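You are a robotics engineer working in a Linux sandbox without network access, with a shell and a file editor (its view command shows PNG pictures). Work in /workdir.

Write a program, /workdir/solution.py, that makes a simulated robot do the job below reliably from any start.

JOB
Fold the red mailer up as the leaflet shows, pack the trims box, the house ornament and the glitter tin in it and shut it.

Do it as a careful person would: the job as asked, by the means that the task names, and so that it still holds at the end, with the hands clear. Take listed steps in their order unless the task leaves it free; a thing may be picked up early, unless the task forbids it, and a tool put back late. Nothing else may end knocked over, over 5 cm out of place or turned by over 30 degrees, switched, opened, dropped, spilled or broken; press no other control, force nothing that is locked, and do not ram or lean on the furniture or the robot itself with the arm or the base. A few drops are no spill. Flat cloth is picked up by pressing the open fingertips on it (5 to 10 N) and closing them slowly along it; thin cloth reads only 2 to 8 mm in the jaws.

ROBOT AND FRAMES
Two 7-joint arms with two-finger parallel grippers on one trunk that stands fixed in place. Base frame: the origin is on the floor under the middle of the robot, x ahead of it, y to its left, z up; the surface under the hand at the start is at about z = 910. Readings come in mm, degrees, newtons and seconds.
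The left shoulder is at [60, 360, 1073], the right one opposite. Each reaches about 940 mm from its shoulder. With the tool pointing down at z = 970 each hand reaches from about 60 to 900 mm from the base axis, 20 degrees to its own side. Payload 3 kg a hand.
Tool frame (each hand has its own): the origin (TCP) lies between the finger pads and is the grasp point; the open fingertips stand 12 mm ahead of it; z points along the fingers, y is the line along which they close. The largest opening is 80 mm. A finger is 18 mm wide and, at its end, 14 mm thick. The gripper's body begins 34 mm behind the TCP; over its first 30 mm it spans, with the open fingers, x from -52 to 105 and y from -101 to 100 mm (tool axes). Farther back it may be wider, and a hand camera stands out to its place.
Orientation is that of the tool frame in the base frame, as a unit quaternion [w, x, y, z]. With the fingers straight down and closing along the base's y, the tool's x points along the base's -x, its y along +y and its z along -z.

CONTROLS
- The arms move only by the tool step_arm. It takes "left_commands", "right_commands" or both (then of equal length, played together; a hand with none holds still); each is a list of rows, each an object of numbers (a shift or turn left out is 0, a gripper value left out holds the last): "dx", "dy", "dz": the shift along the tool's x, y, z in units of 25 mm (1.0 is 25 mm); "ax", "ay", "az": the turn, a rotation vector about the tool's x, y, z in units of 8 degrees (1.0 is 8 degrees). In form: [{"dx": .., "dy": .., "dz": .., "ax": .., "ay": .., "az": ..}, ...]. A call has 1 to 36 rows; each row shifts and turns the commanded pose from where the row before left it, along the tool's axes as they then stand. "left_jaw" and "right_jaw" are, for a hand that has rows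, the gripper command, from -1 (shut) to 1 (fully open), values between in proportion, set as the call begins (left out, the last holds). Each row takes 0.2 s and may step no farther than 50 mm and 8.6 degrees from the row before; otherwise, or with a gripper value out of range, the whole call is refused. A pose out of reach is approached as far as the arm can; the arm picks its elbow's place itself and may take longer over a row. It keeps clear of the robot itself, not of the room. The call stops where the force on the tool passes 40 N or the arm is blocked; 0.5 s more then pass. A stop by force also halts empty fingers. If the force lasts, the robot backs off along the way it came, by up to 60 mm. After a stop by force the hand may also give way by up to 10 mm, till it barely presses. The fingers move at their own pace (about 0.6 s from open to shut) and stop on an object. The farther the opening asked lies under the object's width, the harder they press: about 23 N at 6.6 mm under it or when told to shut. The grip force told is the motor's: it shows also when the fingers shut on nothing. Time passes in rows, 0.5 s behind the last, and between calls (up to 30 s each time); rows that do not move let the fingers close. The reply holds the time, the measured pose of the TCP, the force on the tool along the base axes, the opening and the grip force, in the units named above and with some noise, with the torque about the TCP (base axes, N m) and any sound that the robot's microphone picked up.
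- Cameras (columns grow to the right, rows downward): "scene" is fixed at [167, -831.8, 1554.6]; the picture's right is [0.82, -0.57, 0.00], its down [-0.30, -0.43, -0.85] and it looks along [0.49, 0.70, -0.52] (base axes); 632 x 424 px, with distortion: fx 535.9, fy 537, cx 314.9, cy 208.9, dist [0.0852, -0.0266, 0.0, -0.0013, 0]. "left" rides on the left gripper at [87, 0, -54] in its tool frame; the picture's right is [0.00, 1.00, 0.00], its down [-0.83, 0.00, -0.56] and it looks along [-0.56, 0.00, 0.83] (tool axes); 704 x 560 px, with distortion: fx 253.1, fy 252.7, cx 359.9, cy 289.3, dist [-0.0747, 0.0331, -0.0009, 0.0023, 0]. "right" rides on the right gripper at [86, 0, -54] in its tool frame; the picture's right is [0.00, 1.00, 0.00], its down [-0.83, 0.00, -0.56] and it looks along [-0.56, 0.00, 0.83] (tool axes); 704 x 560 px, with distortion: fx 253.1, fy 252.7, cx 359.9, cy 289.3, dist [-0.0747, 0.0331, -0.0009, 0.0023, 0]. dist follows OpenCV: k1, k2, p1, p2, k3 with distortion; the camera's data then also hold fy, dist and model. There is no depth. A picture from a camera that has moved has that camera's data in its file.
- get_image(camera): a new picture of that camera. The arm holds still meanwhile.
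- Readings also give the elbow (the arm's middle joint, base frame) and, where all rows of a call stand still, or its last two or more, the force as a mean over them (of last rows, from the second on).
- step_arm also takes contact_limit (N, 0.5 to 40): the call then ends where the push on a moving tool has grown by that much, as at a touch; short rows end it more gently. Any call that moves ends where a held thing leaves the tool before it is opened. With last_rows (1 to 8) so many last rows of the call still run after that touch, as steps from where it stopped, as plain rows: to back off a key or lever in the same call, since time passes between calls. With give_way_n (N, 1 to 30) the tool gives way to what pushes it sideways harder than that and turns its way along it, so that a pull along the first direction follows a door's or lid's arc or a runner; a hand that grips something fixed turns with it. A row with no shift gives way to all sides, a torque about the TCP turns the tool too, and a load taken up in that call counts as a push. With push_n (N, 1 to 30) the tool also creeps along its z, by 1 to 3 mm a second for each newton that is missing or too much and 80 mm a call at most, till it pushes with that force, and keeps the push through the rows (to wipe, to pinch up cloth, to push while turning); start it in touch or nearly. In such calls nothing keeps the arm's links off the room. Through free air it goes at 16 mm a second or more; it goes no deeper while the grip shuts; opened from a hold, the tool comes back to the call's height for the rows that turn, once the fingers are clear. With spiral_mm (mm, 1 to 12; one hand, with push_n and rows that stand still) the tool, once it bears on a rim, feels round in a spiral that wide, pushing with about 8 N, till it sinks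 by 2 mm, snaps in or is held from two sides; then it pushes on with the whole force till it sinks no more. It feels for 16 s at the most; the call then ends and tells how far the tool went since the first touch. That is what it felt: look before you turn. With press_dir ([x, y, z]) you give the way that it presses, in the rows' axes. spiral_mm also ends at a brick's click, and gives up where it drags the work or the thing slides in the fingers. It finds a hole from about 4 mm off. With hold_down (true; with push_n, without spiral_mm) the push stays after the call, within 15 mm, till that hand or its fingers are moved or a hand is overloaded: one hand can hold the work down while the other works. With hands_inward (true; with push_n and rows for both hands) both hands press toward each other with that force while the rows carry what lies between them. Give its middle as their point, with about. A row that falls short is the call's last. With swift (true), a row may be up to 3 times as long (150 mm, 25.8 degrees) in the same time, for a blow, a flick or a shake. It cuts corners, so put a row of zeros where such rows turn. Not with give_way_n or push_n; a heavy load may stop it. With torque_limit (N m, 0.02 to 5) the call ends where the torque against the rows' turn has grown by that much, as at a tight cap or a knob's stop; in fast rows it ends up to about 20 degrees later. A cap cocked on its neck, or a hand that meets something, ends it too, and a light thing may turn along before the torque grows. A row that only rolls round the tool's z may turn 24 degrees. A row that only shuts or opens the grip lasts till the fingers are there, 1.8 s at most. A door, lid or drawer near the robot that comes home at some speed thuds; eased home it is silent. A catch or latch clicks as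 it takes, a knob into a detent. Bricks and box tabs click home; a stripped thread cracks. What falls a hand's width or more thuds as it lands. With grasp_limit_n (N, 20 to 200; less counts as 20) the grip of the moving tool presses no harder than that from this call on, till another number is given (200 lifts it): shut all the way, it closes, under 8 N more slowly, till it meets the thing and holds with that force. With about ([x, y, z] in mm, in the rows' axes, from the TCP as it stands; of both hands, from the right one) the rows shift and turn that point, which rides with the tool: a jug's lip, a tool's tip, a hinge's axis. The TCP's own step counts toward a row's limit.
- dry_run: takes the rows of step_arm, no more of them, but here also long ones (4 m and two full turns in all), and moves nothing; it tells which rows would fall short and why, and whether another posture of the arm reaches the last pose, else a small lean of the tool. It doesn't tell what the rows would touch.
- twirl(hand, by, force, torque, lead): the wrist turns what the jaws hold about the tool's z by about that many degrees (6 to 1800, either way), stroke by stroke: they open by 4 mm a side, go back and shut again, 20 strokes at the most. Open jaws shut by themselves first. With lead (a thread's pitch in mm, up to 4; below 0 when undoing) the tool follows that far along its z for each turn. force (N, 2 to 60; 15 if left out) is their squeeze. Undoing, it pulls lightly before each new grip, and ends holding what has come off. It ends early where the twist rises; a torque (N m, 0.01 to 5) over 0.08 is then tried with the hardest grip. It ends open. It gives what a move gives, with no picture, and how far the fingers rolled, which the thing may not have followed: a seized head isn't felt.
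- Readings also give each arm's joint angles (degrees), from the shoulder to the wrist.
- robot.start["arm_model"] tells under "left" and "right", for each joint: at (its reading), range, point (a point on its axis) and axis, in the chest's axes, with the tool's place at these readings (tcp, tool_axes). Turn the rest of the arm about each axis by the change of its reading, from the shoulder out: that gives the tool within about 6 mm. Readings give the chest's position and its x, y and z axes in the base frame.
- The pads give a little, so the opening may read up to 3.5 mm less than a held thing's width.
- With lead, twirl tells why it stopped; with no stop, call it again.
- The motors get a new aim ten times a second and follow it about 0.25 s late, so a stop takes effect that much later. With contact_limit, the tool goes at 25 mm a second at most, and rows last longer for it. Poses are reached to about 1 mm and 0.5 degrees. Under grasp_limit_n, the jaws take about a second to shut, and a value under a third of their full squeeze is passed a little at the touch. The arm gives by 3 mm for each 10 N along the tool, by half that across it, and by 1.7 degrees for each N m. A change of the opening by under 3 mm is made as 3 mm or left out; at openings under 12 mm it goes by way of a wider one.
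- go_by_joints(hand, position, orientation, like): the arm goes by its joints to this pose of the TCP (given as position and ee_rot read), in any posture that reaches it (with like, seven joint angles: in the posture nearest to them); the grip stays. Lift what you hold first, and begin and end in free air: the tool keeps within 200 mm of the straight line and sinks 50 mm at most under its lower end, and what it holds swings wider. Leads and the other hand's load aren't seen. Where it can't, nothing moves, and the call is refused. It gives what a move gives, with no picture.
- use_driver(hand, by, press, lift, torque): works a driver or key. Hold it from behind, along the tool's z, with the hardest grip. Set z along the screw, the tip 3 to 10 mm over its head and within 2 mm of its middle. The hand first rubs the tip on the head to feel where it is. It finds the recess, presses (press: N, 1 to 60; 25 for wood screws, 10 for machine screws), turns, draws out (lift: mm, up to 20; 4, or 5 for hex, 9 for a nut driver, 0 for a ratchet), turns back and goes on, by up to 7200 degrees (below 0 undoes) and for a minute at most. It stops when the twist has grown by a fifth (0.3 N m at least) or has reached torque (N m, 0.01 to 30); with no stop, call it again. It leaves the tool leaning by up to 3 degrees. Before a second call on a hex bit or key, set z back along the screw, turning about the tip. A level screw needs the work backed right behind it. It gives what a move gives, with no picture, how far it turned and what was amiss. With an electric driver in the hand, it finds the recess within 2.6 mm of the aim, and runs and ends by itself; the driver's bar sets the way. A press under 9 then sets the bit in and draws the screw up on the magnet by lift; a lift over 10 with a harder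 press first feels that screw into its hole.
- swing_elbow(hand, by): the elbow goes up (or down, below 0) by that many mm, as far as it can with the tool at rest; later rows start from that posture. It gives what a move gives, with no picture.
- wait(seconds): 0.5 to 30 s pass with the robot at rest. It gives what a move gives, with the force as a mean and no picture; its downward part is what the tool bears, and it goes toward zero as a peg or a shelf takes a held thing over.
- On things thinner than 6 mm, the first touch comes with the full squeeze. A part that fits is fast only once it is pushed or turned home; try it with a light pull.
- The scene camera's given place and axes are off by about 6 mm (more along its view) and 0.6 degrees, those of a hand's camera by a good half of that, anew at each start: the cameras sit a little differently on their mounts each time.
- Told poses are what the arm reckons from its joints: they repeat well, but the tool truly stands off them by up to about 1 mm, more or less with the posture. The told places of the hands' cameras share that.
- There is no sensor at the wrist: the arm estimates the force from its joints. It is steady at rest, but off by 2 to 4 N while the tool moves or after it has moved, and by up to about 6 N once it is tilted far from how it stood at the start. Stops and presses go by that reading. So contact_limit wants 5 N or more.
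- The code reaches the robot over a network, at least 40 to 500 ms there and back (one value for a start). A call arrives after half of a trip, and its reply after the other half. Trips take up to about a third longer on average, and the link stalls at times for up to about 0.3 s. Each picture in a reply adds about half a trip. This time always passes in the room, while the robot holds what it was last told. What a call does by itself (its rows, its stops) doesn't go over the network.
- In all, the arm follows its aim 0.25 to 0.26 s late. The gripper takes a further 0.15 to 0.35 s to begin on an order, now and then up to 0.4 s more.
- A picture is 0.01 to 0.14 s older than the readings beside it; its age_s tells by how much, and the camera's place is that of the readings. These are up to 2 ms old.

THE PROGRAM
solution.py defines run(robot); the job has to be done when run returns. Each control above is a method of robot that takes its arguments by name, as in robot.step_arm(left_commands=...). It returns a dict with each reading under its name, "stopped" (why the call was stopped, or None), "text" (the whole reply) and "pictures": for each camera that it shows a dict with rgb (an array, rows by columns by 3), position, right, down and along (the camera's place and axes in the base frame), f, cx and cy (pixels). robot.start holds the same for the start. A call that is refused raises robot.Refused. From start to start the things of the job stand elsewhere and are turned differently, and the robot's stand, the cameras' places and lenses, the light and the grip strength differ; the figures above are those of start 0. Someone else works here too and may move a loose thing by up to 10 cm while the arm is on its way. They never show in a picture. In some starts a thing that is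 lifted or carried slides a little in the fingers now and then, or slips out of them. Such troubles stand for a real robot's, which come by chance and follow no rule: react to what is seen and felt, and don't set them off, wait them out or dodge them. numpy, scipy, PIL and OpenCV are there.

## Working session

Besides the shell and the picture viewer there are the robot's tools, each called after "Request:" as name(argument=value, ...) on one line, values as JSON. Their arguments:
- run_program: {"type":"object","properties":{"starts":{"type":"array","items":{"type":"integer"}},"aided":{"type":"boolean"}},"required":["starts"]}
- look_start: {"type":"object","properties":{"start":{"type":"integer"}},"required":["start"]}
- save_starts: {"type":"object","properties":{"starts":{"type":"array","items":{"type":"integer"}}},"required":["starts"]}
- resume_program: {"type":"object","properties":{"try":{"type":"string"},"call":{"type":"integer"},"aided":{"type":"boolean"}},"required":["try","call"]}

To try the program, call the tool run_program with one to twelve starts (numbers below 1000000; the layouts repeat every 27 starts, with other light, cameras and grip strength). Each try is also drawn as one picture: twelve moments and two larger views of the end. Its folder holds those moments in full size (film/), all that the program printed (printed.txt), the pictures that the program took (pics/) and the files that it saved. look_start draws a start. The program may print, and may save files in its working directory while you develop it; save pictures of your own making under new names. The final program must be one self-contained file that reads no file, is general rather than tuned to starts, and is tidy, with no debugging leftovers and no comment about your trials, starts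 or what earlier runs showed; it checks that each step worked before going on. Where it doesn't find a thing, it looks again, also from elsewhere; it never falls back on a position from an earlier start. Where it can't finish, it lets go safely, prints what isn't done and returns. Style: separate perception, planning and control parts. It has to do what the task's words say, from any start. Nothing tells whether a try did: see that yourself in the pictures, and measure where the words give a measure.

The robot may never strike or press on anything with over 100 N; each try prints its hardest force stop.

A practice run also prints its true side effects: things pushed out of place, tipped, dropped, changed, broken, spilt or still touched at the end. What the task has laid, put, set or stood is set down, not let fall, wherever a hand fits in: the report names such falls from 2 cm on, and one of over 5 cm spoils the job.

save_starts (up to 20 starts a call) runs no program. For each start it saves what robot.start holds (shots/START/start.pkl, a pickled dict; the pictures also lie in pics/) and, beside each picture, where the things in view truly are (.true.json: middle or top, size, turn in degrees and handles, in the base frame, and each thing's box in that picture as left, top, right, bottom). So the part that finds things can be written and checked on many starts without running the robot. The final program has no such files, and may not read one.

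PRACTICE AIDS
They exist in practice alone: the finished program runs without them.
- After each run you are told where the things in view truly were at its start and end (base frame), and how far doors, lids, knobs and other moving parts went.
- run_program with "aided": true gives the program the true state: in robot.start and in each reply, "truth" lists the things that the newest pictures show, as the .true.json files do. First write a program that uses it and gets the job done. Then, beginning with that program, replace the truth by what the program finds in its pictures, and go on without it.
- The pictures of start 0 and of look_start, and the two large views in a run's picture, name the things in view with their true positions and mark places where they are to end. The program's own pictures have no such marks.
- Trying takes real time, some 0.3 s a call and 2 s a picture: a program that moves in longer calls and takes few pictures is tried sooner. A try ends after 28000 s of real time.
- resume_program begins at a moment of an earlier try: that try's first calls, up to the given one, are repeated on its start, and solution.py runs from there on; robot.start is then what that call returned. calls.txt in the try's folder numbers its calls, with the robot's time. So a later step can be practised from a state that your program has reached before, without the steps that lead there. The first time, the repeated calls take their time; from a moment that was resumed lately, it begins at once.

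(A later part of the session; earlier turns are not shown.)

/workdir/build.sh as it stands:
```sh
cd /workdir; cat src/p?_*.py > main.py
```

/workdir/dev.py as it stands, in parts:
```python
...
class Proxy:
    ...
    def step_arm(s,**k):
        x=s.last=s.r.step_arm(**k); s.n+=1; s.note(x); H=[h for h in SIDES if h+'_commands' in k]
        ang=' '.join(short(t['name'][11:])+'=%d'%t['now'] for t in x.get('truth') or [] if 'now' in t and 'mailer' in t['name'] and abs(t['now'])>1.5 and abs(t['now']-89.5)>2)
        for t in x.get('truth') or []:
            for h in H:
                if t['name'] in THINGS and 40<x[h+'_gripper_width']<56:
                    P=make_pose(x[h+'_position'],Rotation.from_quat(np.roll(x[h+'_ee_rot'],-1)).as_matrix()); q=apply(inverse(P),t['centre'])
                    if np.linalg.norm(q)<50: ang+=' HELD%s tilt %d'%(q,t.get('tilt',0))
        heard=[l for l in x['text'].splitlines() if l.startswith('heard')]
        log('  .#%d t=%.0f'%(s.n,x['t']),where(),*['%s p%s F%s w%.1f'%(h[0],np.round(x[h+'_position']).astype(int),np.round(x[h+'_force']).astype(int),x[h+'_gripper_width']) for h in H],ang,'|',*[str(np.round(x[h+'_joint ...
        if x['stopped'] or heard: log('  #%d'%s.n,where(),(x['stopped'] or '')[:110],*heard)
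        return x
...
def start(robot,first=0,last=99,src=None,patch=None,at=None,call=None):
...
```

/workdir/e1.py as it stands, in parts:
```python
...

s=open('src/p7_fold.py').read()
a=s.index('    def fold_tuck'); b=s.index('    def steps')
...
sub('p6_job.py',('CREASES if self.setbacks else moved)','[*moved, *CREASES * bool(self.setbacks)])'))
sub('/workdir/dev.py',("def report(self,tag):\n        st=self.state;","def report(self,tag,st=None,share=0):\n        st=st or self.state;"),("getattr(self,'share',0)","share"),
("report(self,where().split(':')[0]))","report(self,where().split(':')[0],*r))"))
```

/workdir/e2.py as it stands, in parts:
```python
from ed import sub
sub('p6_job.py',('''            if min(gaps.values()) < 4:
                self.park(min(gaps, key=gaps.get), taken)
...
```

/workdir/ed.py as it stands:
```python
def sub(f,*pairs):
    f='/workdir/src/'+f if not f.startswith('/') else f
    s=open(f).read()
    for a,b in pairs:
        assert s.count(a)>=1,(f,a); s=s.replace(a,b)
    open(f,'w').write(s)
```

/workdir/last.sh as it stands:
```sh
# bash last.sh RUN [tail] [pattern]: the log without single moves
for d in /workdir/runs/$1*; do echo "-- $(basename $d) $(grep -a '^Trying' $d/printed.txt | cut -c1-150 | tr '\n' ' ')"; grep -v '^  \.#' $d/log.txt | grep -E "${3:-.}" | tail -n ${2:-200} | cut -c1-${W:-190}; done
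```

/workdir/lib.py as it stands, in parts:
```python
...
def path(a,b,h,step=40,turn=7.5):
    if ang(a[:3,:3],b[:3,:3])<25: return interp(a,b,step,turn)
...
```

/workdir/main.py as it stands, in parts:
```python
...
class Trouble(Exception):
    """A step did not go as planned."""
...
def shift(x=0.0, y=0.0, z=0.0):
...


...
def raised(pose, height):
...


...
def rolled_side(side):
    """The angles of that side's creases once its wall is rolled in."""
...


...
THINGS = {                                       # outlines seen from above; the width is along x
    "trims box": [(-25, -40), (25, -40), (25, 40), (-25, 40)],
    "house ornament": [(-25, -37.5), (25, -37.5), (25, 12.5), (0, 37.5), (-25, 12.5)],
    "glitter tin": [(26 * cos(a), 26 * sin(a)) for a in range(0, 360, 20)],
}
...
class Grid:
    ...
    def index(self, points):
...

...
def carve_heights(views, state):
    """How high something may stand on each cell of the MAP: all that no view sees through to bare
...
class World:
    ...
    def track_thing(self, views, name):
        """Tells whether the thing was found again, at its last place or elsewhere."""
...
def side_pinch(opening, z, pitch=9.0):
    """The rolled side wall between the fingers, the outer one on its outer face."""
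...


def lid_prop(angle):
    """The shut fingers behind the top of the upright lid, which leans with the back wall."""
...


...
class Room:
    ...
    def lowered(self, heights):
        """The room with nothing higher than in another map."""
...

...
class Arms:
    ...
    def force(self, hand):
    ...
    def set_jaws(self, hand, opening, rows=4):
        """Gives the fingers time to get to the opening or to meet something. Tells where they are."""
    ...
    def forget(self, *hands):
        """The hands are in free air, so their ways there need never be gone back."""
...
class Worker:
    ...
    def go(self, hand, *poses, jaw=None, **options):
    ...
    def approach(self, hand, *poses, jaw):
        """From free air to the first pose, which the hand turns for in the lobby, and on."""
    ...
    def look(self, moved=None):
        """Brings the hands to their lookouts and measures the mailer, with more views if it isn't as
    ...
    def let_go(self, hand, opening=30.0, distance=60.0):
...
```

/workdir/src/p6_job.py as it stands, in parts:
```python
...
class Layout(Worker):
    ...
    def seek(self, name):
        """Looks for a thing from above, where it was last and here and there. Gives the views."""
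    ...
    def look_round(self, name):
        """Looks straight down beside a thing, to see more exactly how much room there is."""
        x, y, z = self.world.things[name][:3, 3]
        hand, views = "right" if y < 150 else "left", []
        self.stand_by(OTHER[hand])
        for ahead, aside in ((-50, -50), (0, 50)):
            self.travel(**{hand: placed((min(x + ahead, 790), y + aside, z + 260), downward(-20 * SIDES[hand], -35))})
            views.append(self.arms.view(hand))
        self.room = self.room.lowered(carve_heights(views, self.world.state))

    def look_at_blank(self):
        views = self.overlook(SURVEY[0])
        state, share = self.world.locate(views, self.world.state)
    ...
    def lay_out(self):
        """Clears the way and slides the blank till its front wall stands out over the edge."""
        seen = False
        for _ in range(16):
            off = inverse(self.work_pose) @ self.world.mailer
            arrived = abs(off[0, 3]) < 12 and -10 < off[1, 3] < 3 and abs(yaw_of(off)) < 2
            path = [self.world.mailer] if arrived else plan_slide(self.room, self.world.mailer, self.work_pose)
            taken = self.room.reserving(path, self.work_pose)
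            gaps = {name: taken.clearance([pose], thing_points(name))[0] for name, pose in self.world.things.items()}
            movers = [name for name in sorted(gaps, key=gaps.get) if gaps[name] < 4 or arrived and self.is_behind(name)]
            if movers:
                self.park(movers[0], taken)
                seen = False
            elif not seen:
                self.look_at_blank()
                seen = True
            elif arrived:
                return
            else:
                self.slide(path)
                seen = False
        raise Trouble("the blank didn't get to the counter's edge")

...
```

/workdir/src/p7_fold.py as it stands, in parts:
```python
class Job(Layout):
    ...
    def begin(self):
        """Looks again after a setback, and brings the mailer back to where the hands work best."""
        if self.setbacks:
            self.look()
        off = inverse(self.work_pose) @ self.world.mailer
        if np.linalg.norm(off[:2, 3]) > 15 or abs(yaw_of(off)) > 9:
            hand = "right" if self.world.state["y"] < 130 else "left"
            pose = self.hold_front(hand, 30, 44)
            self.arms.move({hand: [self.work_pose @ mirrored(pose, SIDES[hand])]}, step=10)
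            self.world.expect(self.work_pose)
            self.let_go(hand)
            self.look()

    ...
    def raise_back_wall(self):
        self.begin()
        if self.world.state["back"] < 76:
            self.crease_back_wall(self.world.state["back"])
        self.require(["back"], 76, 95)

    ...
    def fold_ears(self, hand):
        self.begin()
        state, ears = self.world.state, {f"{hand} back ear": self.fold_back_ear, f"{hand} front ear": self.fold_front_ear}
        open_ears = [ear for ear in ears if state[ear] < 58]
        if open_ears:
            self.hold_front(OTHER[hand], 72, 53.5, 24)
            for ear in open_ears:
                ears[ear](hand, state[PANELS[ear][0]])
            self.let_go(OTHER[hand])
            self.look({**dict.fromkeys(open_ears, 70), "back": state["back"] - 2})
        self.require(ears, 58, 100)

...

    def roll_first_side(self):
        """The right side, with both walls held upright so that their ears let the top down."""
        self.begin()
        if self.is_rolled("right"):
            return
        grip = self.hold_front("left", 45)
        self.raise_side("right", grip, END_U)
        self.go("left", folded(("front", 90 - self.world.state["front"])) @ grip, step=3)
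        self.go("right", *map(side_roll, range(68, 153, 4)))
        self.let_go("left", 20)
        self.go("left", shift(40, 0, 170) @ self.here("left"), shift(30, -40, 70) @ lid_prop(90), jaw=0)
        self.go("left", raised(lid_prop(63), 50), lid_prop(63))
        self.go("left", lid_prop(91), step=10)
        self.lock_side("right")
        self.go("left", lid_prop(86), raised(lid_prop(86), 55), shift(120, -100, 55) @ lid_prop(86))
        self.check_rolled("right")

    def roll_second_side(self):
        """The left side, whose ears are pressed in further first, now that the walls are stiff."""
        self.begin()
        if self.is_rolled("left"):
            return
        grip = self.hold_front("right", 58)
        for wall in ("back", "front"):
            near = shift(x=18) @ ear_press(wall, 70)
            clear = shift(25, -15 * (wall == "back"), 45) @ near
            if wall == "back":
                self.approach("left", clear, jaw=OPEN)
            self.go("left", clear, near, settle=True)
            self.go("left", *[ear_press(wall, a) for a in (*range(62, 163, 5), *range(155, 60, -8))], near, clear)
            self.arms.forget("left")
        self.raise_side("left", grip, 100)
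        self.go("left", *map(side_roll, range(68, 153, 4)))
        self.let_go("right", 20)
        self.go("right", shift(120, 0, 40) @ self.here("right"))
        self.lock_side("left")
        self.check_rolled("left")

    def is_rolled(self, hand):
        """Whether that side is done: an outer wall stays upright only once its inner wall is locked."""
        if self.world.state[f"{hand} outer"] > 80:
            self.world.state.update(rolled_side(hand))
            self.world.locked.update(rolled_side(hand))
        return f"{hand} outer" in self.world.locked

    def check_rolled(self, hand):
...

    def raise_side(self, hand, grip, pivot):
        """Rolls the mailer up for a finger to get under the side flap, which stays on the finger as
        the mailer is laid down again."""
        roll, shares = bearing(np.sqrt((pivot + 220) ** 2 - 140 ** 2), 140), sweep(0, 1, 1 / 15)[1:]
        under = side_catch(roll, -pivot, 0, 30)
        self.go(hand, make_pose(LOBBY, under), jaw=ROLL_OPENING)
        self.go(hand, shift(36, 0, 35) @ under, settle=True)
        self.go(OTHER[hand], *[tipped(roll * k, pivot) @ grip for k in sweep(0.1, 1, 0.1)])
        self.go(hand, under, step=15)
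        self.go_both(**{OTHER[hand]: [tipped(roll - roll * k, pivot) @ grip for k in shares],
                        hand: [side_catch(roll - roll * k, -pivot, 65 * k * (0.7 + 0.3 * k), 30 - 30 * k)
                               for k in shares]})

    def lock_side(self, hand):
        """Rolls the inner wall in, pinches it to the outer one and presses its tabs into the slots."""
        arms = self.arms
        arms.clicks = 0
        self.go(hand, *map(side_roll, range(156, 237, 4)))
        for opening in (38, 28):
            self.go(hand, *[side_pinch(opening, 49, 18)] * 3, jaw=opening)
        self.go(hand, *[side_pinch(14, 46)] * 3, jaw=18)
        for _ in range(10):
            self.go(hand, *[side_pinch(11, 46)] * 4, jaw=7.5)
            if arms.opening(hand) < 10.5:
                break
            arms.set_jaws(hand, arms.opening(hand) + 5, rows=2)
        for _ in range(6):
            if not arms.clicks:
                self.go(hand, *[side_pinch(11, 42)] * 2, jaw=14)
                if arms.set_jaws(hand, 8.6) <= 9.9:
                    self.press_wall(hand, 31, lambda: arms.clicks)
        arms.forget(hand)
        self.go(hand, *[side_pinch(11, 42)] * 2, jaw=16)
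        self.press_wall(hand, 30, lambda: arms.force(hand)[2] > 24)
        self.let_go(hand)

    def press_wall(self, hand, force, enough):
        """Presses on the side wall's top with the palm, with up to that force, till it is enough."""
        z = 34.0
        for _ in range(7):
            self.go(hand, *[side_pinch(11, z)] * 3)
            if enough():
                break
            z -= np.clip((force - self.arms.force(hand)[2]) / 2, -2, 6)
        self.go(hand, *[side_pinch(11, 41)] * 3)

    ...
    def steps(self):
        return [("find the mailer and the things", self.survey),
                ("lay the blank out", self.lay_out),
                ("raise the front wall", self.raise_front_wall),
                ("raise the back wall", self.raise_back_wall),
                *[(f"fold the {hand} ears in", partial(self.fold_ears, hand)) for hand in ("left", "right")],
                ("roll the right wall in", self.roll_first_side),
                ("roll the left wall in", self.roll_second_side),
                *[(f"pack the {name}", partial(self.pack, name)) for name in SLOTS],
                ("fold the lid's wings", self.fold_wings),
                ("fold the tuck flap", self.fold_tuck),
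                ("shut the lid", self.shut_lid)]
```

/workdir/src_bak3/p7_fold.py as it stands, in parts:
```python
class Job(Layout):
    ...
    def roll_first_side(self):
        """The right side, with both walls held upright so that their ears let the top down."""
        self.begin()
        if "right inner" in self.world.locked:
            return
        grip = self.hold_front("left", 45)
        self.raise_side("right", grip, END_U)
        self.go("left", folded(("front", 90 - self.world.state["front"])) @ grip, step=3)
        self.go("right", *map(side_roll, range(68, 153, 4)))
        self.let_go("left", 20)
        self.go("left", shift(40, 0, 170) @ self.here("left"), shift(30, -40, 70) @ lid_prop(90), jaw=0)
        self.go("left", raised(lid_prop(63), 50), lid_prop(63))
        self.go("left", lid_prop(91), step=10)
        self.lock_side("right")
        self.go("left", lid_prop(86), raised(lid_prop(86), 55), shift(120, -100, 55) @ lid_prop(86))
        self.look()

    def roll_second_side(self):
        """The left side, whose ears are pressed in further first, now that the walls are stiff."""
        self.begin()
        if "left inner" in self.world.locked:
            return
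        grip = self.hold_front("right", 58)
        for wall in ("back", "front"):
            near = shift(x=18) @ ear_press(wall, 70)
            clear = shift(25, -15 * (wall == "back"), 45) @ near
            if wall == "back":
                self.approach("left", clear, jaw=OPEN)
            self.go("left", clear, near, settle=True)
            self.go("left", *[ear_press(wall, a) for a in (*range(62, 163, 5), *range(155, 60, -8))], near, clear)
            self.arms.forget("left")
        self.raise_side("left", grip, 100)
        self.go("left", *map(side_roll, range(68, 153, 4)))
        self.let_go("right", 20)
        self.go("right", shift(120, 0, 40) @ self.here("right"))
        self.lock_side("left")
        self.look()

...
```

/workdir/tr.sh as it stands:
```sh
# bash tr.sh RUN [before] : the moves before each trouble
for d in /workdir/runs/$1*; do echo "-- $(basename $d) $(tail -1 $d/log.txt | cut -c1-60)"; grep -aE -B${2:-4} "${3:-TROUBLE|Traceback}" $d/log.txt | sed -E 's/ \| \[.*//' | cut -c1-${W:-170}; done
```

```bash
cd /workdir; cat > e3.py <<'EOF'
from ed import sub
s=open('src/p7_fold.py').read()
a=s.index('    def is_rolled'); b=s.index('    def raise_side')
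s=s[:a]+s[b:]
a=s.index('    def lock_side'); b=s.index('    def press_wall')
s=s[:a]+'''    def roll_inner_wall(self, hand):
        self.go(hand, *map(side_roll, range(156, 237, 4)))
        for opening in (38, 28):
            self.go(hand, *[side_pinch(opening, 49, 18)] * 3, jaw=opening)
        self.go(hand, *[side_pinch(14, 46)] * 3, jaw=18)

    def lock_side(self, hand):
        """Pinches the inner wall to the outer one, time and again, and presses its tabs into the slots."""
        arms = self.arms
        arms.clicks = 0
        for _ in range(16):
            self.go(hand, *[side_pinch(11, 46)] * 4, jaw=0)
            if arms.opening(hand) < 9.7:
                self.go(hand, *[side_pinch(11, 42)] * 2, jaw=14)
                arms.set_jaws(hand, 8.6)
                self.press_wall(hand, 31, lambda: arms.clicks)
            if arms.clicks:
                break
            arms.set_jaws(hand, arms.opening(hand) + 5, rows=2)
        arms.forget(hand)
        self.go(hand, *[side_pinch(11, 42)] * 2, jaw=16)
        self.press_wall(hand, 30, lambda: arms.force(hand)[2] > 24)
        self.let_go(hand)
        if not arms.clicks:
            raise Trouble(f"the {hand} wall's tabs didn't click home")
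        self.world.state.update(rolled_side(hand), front=88, back=89)
        self.world.locked.update(rolled_side(hand))

'''+s[b:]
open('src/p7_fold.py','w').write(s)
sub('p7_fold.py',('if self.is_rolled("right"):','if "right inner" in self.world.locked:'),('if self.is_rolled("left"):','if "left inner" in self.world.locked:'),
('self.check_rolled("right")','self.look()'),('self.check_rolled("left")','self.look()'),
('        self.lock_side("right")','        self.roll_inner_wall("right")\n        self.lock_side("right")'),
('        self.lock_side("left")','        self.roll_inner_wall("left")\n        self.lock_side("left")'))
sub('/workdir/dev.py',("'%s p%s F%s w%.1f'%(h[0],","'%s p%s F%s w%.1f g%.0f'%(h[0],"),("x[h+'_gripper_width']) for h in H],ang","x[h+'_gripper_width'],x[h+'_finger_force']) for h in H],ang"))
EOF
python e3.py; bash build.sh; grep -a "^== [678]" runs/098_start15/log.txt; cat > solution.py <<'EOF'
import sys; sys.path.insert(0,'/workdir')
import dev
def run(robot): dev.start(robot,first=7,last=8,src='098_start15')
EOF
```

```text
== 6 roll the right wall in call 287 t=422
== 7 roll the left wall in call 376 t=552
== 8 pack the trims box call 501 t=734
```

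Request:
resume_program(try="098_start15", call=376, aided=true)

```text
start 15: the program ran to its end; ended at 683 s after 90 calls; force stops 0; side effects: none; picture: runs/099_start15/film.png
truly, at the start (base frame, mm): red mailer middle [728.0, 101.0, 911.0], turned 65.0 degrees; trims box middle [853.0, -226.0, 919.0], turned -95.0 degrees; red mailer inside top [724.0, 103.0, 913.0], turned 65.0 degrees; house ornament middle [662.0, -224.0, 919.0], turned 85.0 degrees; glitter tin middle [771.0, -134.0, 919.0], turned 156.0 degrees; red door gable middle [602.0, -400.0, 975.0], turned -135.0 degrees; window wall middle [572.0, -370.0, 949.0], turned -135.0 degrees; window wall middle [542.0, -340.0, 949.0], turned -135.0 degrees; blue window gable middle [631.0, -429.0, 975.0], turned -135.0 degrees; wall holder middle [587.0, -385.0, 919.0], turned -135.0 degrees; snowy tree middle [665.0, -307.0, 957.0], turned -90.0 degrees; snowy tree middle [718.0, -360.0, 957.0], turned -90.0 degrees; red mailer lid middle [570.0, 175.0, 911.0], turned to -0.0 degrees (shut 90.0, open 0.0); church base middle [438.0, -533.0, 951.0], turned -135.0 degrees; red mailer tuck flap middle [495.0, 210.0, 911.0], turned to -0.0 degrees (shut 90.0, open 0.0); red mailer left lid wing middle [523.0, 74.0, 911.0], turned to 0.0 degrees (shut 90.0, open 0.0)
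truly, at the end (base frame, mm): red mailer middle [629.0, 155.0, 911.0], turned -90.0 degrees; trims box middle [853.0, -226.0, 919.0], turned -95.0 degrees; red mailer inside top [633.0, 155.0, 913.0], turned -90.0 degrees; house ornament middle [662.0, -224.0, 919.0], turned 85.0 degrees; glitter tin middle [756.0, -160.0, 919.0], turned 150.0 degrees; red mailer right lid wing middle [685.0, 43.0, 1032.0], turned to -0.6 degrees (shut 90.0, open 0.0); red mailer left lid wing middle [685.0, 267.0, 1032.0], turned to -0.0 degrees (shut 90.0, open 0.0); red mailer right wall top middle [629.0, 60.0, 980.0], turned to 89.8 degrees (shut 90.0, open 0.0); red mailer left wall top middle [629.0, 250.0, 980.0], turned to 89.5 degrees (shut 90.0, open 0.0); red mailer right front ear middle [599.0, 60.0, 944.0], turned to 89.5 degrees (shut 90.0, open 0.0); red mailer left front ear middle [599.0, 250.0, 944.0], turned to 89.5 degrees (shut 90.0, open 0.0); red mailer tuck flap middle [685.0, 155.0, 1115.0], turned to 0.7 degrees (shut 90.0, open 0.0); red mailer right outer wall middle [629.0, 56.0, 946.0], turned to 89.6 degrees (shut 90.0, open 0.0); red mailer left outer wall middle [629.0, 253.0, 946.0], turned to 89.6 degrees (shut 90.0, open 0.0); red mailer right inner wall middle [629.0, 64.0, 946.0], turned to 89.6 degrees (shut 90.0, open 0.0); red mailer left inner wall middle [629.0, 246.0, 946.0], turned to 89.9 degrees (shut 90.0, open 0.0)
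truly, parts that move: red mailer lid turns from 90 (shut) to 0 (open) degrees: -0 at the start, -0 to 9.3 on the way, 0.3 at the end; red mailer tuck flap turns from 90 (shut) to 0 (open) degrees: -0 at the start, -0 to 1.7 on the way, 0.7 at the end; red mailer left lid wing turns from 90 (shut) to 0 (open) degrees: 0 at the start, 0 to 10.1 on the way, -0 at the end; red mailer right lid wing turns from 90 (shut) to 0 (open) degrees: 0 at the start, -0.7 to 1.1 on the way, -0.6 at the end; red mailer left wall top turns from 90 (shut) to 0 (open) degrees: 0 at the start, 0 to 99.4 on the way, 89.5 at the end; red mailer left outer wall turns from 90 (shut) to 0 (open) degrees: -0 at the start, -1.7 to 90.4 on the way, 89.6 at the end; red mailer left inner wall turns from 90 (shut) to 0 (open) degrees: 0 at the start, -0.1 to 105.7 on the way, 89.9 at the end; red mailer left back ear turns from 90 (shut) to 0 (open) degrees: 0 at the start, -24.7 to 133.5 on the way, 89.5 at the end
```

```bash
cd /workdir; cat runs/099_start15/log.txt | sed -E 's/ \| \[.*//' | grep -a -E "lock_side|inner_wall|==" | cut -c1-150 | cut -c5-8,30- | head -50
```

```text
 rolll 376 t=552
431 e>roll_inner_wall:1991 l p[620 249 958] F[-1 -2  5] w50.3 g0 lwt=99 liw=50
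432 e>roll_inner_wall:1993 l p[620 238 959] F[0 1 3] w36.3 g1 liw=44 lwt=98
433 e>roll_inner_wall:1993 l p[620 242 959] F[0 0 2] w26.9 g2 liw=54 lwt=98
434 e>roll_inner_wall:1994 l p[620 248 957] F[-2 -1  5] w20.7 g9 liw=65 lwt=97
435 e>lock_side:2001 l p[620 250 958] F[-1 -3  5] w19.1 g21 liw=72
436 e>lock_side:2008 l p[620 250 958] F[ 0 -1  2] w24.6 g1 liw=73 lwt=84
437 e>lock_side:2001 l p[620 250 959] F[-1 -1  3] w16.0 g20 liw=87 lwt=81
438 e>lock_side:2008 l p[620 250 958] F[ 0 -2  2] w21.1 g0 liw=77 lwt=84
439 e>lock_side:2001 l p[620 250 959] F[-1 -1  5] w14.8 g25 liw=92 lwt=77
440 e>lock_side:2008 l p[619 250 957] F[ 0 -1  3] w17.9 g2 liw=83 lwt=83
441 e>lock_side:2001 l p[620 250 959] F[0 0 5] w14.0 g24 liw=96 lwt=74
442 e>lock_side:2008 l p[619 250 958] F[-1  0  2] w19.1 g1 liw=85 lwt=79
443 e>lock_side:2001 l p[619 250 958] F[-1  0  3] w13.3 g25 liw=99 lwt=72
444 e>lock_side:2008 l p[619 250 958] F[0 0 2] w18.3 g1 lwt=77
445 e>lock_side:2001 l p[620 250 959] F[0 0 5] w11.3 g22 liw=105 lwt=69
446 e>lock_side:2008 l p[620 250 958] F[ 1 -1  2] w16.4 g1 liw=92 lwt=77
447 e>lock_side:2001 l p[620 250 958] F[ 0 -1  3] w11.7 g19 liw=104 lwt=70
448 e>lock_side:2008 l p[620 250 958] F[-1 -1  2] w16.8 g0 liw=104 lwt=70
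449 e>lock_side:2001 l p[620 250 958] F[ 0 -1  2] w9.4 g26 liw=105 lwt=74
450 e>lock_side:2003 l p[619 251 951] F[ 0 -1  2] w14.0 g0 liw=102 lwt=77
451 e>lock_side:2004 l p[619 251 951] F[ 0 -1  2] w9.4 g3 liw=101 lwt=78
452 _wall:2022 l p[620 250 950] F[-4  0 15] w9.4 g3 liw=98 lwt=82
52 l022  heard: click, click
453 _wall:2026 l p[620 250 950] F[0 0 2] w9.4 g3 liw=98 lwt=82
454 e>lock_side:2010 l p[620 251 951] F[-1 -1  1] w15.6 g0 liw=97 lwt=82
455 _wall:2022 l p[620 250 950] F[-2 -1 12] w15.6 g0 liw=95 lwt=84
456 _wall:2022 l p[620 250 949] F[-5  0 23] w15.6 g0 
457 _wall:2022 l p[620 249 949] F[-8  0 30] w15.6 g0 
458 _wall:2026 l p[619 250 950] F[0 0 2] w15.6 g0 
459 o:1545 l p[619 250 950] F[0 0 2] w29.6 g0 
460 o:1546 l p[ 610  251 1010] F[ 0 -1  2] w29.6 g0 
ND c
```

```bash
cd /workdir; cat > e4.py <<'EOF'
from ed import sub
sub('p7_fold.py',('''    def roll_first_side(self):
        """The right side, with both walls held upright so that their ears let the top down."""
        self.begin()
        if "right inner" in self.world.locked:
            return
''','''    def roll_side(self, hand):
        if not self.setbacks:
            self.arms.clicks = 0
        self.begin()
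        if f"{hand} inner" in self.world.locked:
            return
        if self.world.state[f"{hand} outer"] > 80:
            self.approach(hand, raised(side_pinch(28, 46), 80), side_pinch(28, 46), jaw=34)
            self.lock_side(hand)
        elif hand == "right":
            self.roll_first_side()
        else:
            self.roll_second_side()
        self.look()

    def roll_first_side(self):
        """The right side, with both walls held upright so that their ears let the top down."""
'''),
('''        self.begin()
        if "left inner" in self.world.locked:
            return
''',''),
('''shift(120, -100, 55) @ lid_prop(86))
        self.look()
''','''shift(120, -100, 55) @ lid_prop(86))
'''),
('''        self.lock_side("left")
        self.look()
''','''        self.lock_side("left")
'''),
('''        arms.clicks = 0
        for _ in range(16):
            self.go(hand, *[side_pinch(11, 46)] * 4, jaw=0)
            if arms.opening(hand) < 9.7:
                self.go(hand, *[side_pinch(11, 42)] * 2, jaw=14)
                arms.set_jaws(hand, 8.6)
                self.press_wall(hand, 31, lambda: arms.clicks)
            if arms.clicks:
                break
''','''        for pinches in range(24):
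            self.go(hand, *[side_pinch(11, 46)] * 4, jaw=0)
            if arms.opening(hand) < 9.7 + 0.03 * pinches:
                self.go(hand, *[side_pinch(11, 42)] * 2, jaw=14)
                arms.set_jaws(hand, 8.6)
                self.press_wall(hand, 31, lambda: arms.clicks)
            if arms.clicks:
                break
'''),
('''                ("roll the right wall in", self.roll_first_side),
                ("roll the left wall in", self.roll_second_side),
''','''                *[(f"roll the {hand} wall in", partial(self.roll_side, hand)) for hand in ("right", "left")],
'''))
EOF
python e4.py; bash build.sh; bash tr.sh 098_start6 7; bash last.sh 098_start6 200 "^==|glit" | sed -n 1,30p
```

```text
-- 098_start6 == END call 745 t=1158
  .#83 t=128 pick_up>grip:1691 r p[866 -50 934] F[0 0 1] w70.2 
  .#84 t=130 pick_up>grip:1692 r p[866 -50 934] F[1 0 1] w49.7  HELD[ 4.4 -0.3 14.9] tilt 0
  .#85 MOVED glitter tin [871 -51 919  12] -> [860 -49 947  12   0] since 84
  .#85 t=132 pick_up>grip:1693 r p[855 -47 961] F[2 0 0] w49.7  HELD[ 3.5 -0.8 14.8] tilt 0
  .#88 MOVED glitter tin [860 -49 947  12] -> [788 -61 919  31   0] since 85
  .#88 t=136 park>carry:1720 r p[751 -69 962] F[0 0 0] w0.0 
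  #88 park>carry:1720 stopped in row 7 (right hand): the held thing left the tool; the commanded pose is now the measured one
== TROUBLE #88 the thing left the fingers
--
  .#239 t=378 fold_ears>fold_front_ear:1927 l p[ 500  267 1028] F[-1  1  0] w60.0 rfe=-7 fw=80 lfe=-7 lbe=69 rbe=-10 bw=78
  .#241 t=380 fold_ears>fold_front_ear:1928 l p[511 268 960] F[0 0 0] w60.0 lfe=-7 rfe=-7 fw=80 lbe=69 rbe=-10 bw=77
  .#242 t=382 fold_ears>fold_front_ear:1929 l p[511 267 959] F[-2  0 -1] w5.8 lfe=17 rfe=-7 fw=80 lbe=69 rbe=-10 bw=77
  .#244 t=387 fold_ears>fold_front_ear:1930 l p[529 217 962] F[0 1 0] w5.8 lfe=119 rfe=-7 fw=80 lbe=69 bw=77 rbe=-10
  .#245 t=388 fold_ears>fold_front_ear:1931 l p[525 211 961] F[1 2 0] w13.9 lfe=122 rfe=-7 fw=80 lbe=69 bw=77 rbe=-10
  .#246 t=390 fold_ears>fold_front_ear:1932 l p[525 211 961] F[1 2 0] w13.9 lfe=122 rfe=-7 fw=80 lbe=69 bw=77 rbe=-10
  #246 fold_ears>fold_front_ear:1932 stopped in row 2 (left hand): the arm was blocked (arm near the other arm); the commanded pose is now the meas
== TROUBLE #246 stopped in row 2 (left hand): the arm was blocked (arm near the other arm)
--
  .#539 t=843 look>retire:1502 r p[ 465  -23 1145] F[ 0 -1 -1] w54.2 
  .#541 t=846 look>retire:1502 l p[ 451  298 1144] F[1 0 0] w30.5 
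 #543 pack>look 0.88 [567 142 -87] err [ 0.5 -0.2  0.5]
== 10 pack the glitter tin call 543 t=846
  .#545 t=851 stand_by>travel:1581 l p[ 430  391 1190] F[ 0  0 -1] w30.5 
  .#547 t=856 look_round>travel:1581 r p[ 790 -103 1170] F[2 1 0] w54.2 
  .#550 t=858 look_round>travel:1581 r p[ 789   -2 1170] F[0 0 0] w54.2 
== TROUBLE #551 there is no room to take the glitter tin
-- 098_start6 Trying to lay the blank out: the thing left the fingers. Trying to fold the left ears in: stopped in row 2 (left hand): the arm was blocked (arm near the other arm). Trying to pack the glitter tin: there is no room to take the glitter tin. 
== 0 find the mailer and the things call 0 t=0
== 1 lay the blank out call 13 t=14
 #80 glitter tin True [872 -52  43] err (array([ 2.4,  0.9,  0. , 30.7]), 0) [193.  320.7   9. ]
== TROUBLE #88 the thing left the fingers
== 2 raise the front wall call 92 t=142
== 3 raise the back wall call 133 t=210
== 4 fold the left ears in call 198 t=329
== TROUBLE #246 stopped in row 2 (left hand): the arm was blocked (arm near the other arm)
== 5 fold the right ears in call 307 t=481
== 6 roll the right wall in call 354 t=543
== 7 roll the left wall in call 415 t=632
== 8 pack the trims box call 480 t=734
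== 9 pack the house ornament call 512 t=796
== 10 pack the glitter tin call 543 t=846
== TROUBLE #551 there is no room to take the glitter tin
 #577 glitter tin True [790 -59   2] err (array([  1.6,   1.7,   0. , -29.4]), 0) [212.6 211.2   9. ]
 #590 glitter tin True [ 717 -159  -44] err (array([  2.6,   0.6,   0. , -29.3]), 0) [308.1 132.8   9. ]
 #595 glitter tin True [ 715 -159  -45] err (array([  1.4,   0.8,   0. , -30. ]), 0) [308.1 132.8   9. ]
 #610 glitter tin True [566 142 -42] err (array([  0.9,   1.1,   0. , -29.5]), 0) [ 0.7 -2.5 12. ]
== 11 fold the lid's wings call 617 t=957
== 12 fold the tuck flap call 684 t=1053
== 13 shut the lid call 716 t=1104
== END call 745 t=1158
```

```bash
cd /workdir; for s in 6 1 4 5 8 9 15 22; do awk '/^== 4/{f=1} /^== 5/{f=0} f' runs/098_start$s/log.txt | grep -a -E "fold_front_ear:1932|hold_front>shut" | grep -a "^  \." | head -2 | sed -E 's/.* ([lr] p\[[^]]*\]).*\| /\1 /' | tr '\n' ' '; echo " $s"; done; sed -n '/#246 fold/,/^== 5/p' runs/098_start6/log.txt | grep -av go_back | sed -E 's/ \| \[.*//' | cut -c1-150 | head -30
```

```text
r p[487  90 955] [-70 -41 110 114  44  50 -79] r p[498  67 964] [-76 -25 118 124  64  35 -95]  6
r p[510 -27 964] [-21   9  57 136  26  22 -86] l p[523 116 961] [ 15   2  14 136  -9  35  10]  1
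l p[499 156 955] [-34  -7  60 145   0  31 -54] r p[507  72 963] [-79 -25 121 123  64  33 -95]  4
r p[487  81 955] [-74 -33 116 116  35  46 -74] r p[498  58 964] [-12  18  54 130  -3  17 -51]  5
l p[499 165 954] [-26  -7  51 146  -1  30 -54] r p[510  84 963] [-78 -29 120 120  66  35 -95]  8
r p[496  92 964] [ -8  24  53 124  -6  23 -55] l p[503 236 961] [-29 -11  46 148   9  34 -15]  9
r p[567  64 964] [ -7  28  47 116  -4  27 -64] l p[572 207 961] [  0   4  17 134  -7  36  -2]  15
r p[488  10 954] [-64 -35 103 126  42  45 -84] r p[496 -11 963] [ -72  -14  111  135   59   28 -101]  22
  #246 fold_ears>fold_front_ear:1932 stopped in row 2 (left hand): the arm was blocked (arm near the other arm); the commanded pose is now the meas
== TROUBLE #246 stopped in row 2 (left hand): the arm was blocked (arm near the other arm)
  .#264 t=419 look>retire:1502 r p[ 450  -21 1144] F[-1  1 -1] w35.8 lfe=52 lbe=69 fw=80 bw=76
  .#266 t=422 look>retire:1502 l p[ 449  298 1145] F[0 0 2] w60.3 rfe=-7 lfe=52 lbe=69 fw=80
 #268 begin>look 0.92 [560 140 -89] err [0.2 0.2 0.5] f=80-0 lfe=52+1 lbe=69+1
  .#270 t=428 look>retire:1502 r p[ 429    9 1189] F[0 0 0] w35.8 lfe=52 lbe=69 rfe=-7 fw=80
  .#272 t=430 look>retire:1502 l p[ 429  268 1189] F[ 0 -1 -1] w60.3 rfe=-7 lfe=52 fw=80 lbe=69
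 #275 begin>look 0.94 [560 140 -90] err [0.2 0.5 0.5] f=80-0 lfe=52+1 lbe=69+1
  .#277 t=440 hold_front>approach:1493 r p[ 477 -100 1094] F[-1  1 -1] w35.8 rfe=-7 rbe=-9 lfe=52
  .#279 t=442 hold_front>approach:1495 r p[ 497   68 1034] F[-1  0  0] w35.8 rfe=-7 fw=80 rbe=-9 bw=76 lfe=52
 #280 check hold_front>check_place:1525 0.91 [-0.   1.  -0.1]
  .#282 t=444 fold_ears>hold_front:1540 r p[498  68 964] F[0 0 0] w35.8 rfe=-7 fw=80 rbe=-9 bw=76 lfe=52
  .#283 t=446 hold_front>shut_on_card:1532 r p[498  68 964] F[0 0 0] w2.8 rfe=-7 fw=80 rbe=-9 bw=76 lfe=52
  .#285 t=450 fold_ears>fold_front_ear:1927 l p[ 498  266 1027] F[-1  1  0] w60.3 rfe=-7 fw=80 lfe=52 lbe=69 rbe=-9 bw=75
  .#287 t=451 fold_ears>fold_front_ear:1928 l p[510 267 960] F[-1  0  1] w60.3 lfe=52 rfe=-7 fw=80 lbe=69 rbe=-9 bw=75
  .#288 t=453 fold_ears>fold_front_ear:1929 l p[510 268 960] F[0 0 0] w5.5 lfe=25 rfe=-7 fw=80 lbe=69 rbe=-9 bw=75
  .#290 t=458 fold_ears>fold_front_ear:1930 l p[528 217 963] F[0 0 0] w5.5 lfe=118 rfe=-7 fw=80 lbe=69 bw=75 rbe=-9
  .#291 t=459 fold_ears>fold_front_ear:1931 l p[524 211 962] F[ 1  1 -1] w13.6 lfe=122 rfe=-7 fw=80 lbe=69 bw=75 rbe=-9
  .#292 t=460 fold_ears>fold_front_ear:1932 l p[523 209 962] F[ 2  2 -1] w13.6 lfe=126 rfe=-7 fw=80 lbe=69 bw=75 rbe=-9
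  .#294 t=462 fold_ears>fold_front_ear:1933 l p[533 244 964] F[-1  0  0] w13.5 lfe=70 rfe=-7 lbe=69 fw=80 bw=75
  .#295 t=464 fold_front_ear>let_go:1545 l p[532 244 964] F[-1  1  0] w23.5 lfe=68 rfe=-7 lbe=69 fw=80 bw=75
  .#296 t=465 fold_front_ear>let_go:1546 l p[ 522  245 1023] F[ 0  1 -1] w23.5 rfe=-7 fw=80 lfe=68 lbe=69 rbe=-9 bw=75
  .#298 t=466 fold_ears>fold_front_ear:1935 l p[ 522  305 1063] F[-1  0 -1] w23.5 rfe=-7 fw=80 lfe=68 rbe=-9 bw=75 lbe=69
  .#299 t=468 fold_ears>let_go:1545 r p[498  68 964] F[0 0 0] w29.7 rfe=-7 fw=80 lfe=68 rbe=-9 bw=75 lbe=69
  .#300 t=469 fold_ears>let_go:1546 r p[ 490   43 1018] F[ 0  2 -2] w29.7 rfe=-7 fw=80 lfe=68 lbe=69 rbe=-9
  .#302 t=473 look>retire:1502 r p[ 451  -21 1144] F[-1 -1  0] w29.7 lfe=68 lbe=69 fw=80 rfe=-7
  #303 go_by_joints retire>take_posture:1385  [  6 -26  34 142  36  29 -31] [-17 -20  24 142  10  47  14]
  .#305 t=481 look>retire:1502 l p[ 450  301 1146] F[0 1 1] w23.5 rfe=-7 lfe=68 lbe=69 fw=80
 #307 fold_ears>look 0.92 [560 141 -89] err [0.2 0.1 0. ] f=80-0 lfe=68+1 lbe=69+1
== 5 fold the right ears in call 307 t=481
```

```bash
cd /workdir; cat > e5.py <<'EOF'
from ed import sub
sub('p7_fold.py',('72, 53.5, 24)','72, 54, 29)'))
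sub('p6_job.py',('''        self.room = self.room.lowered(carve_heights(views, self.world.state))
''','''        self.room = self.room.lowered(carve_heights(views, self.world.state))
        if not self.world.track_thing(views, name):
            self.seek(name)
'''),
('''        seen = False
        for _ in range(16):
''','''        for name in THINGS if self.setbacks else ():
            self.seek(name)
        seen = False
        for _ in range(16):
'''))
EOF
python e5.py; bash build.sh; cat > solution.py <<'EOF'
import sys; sys.path.insert(0,'/workdir')
import dev
def run(robot): dev.start(robot)
EOF
```

```text
(no output)
```

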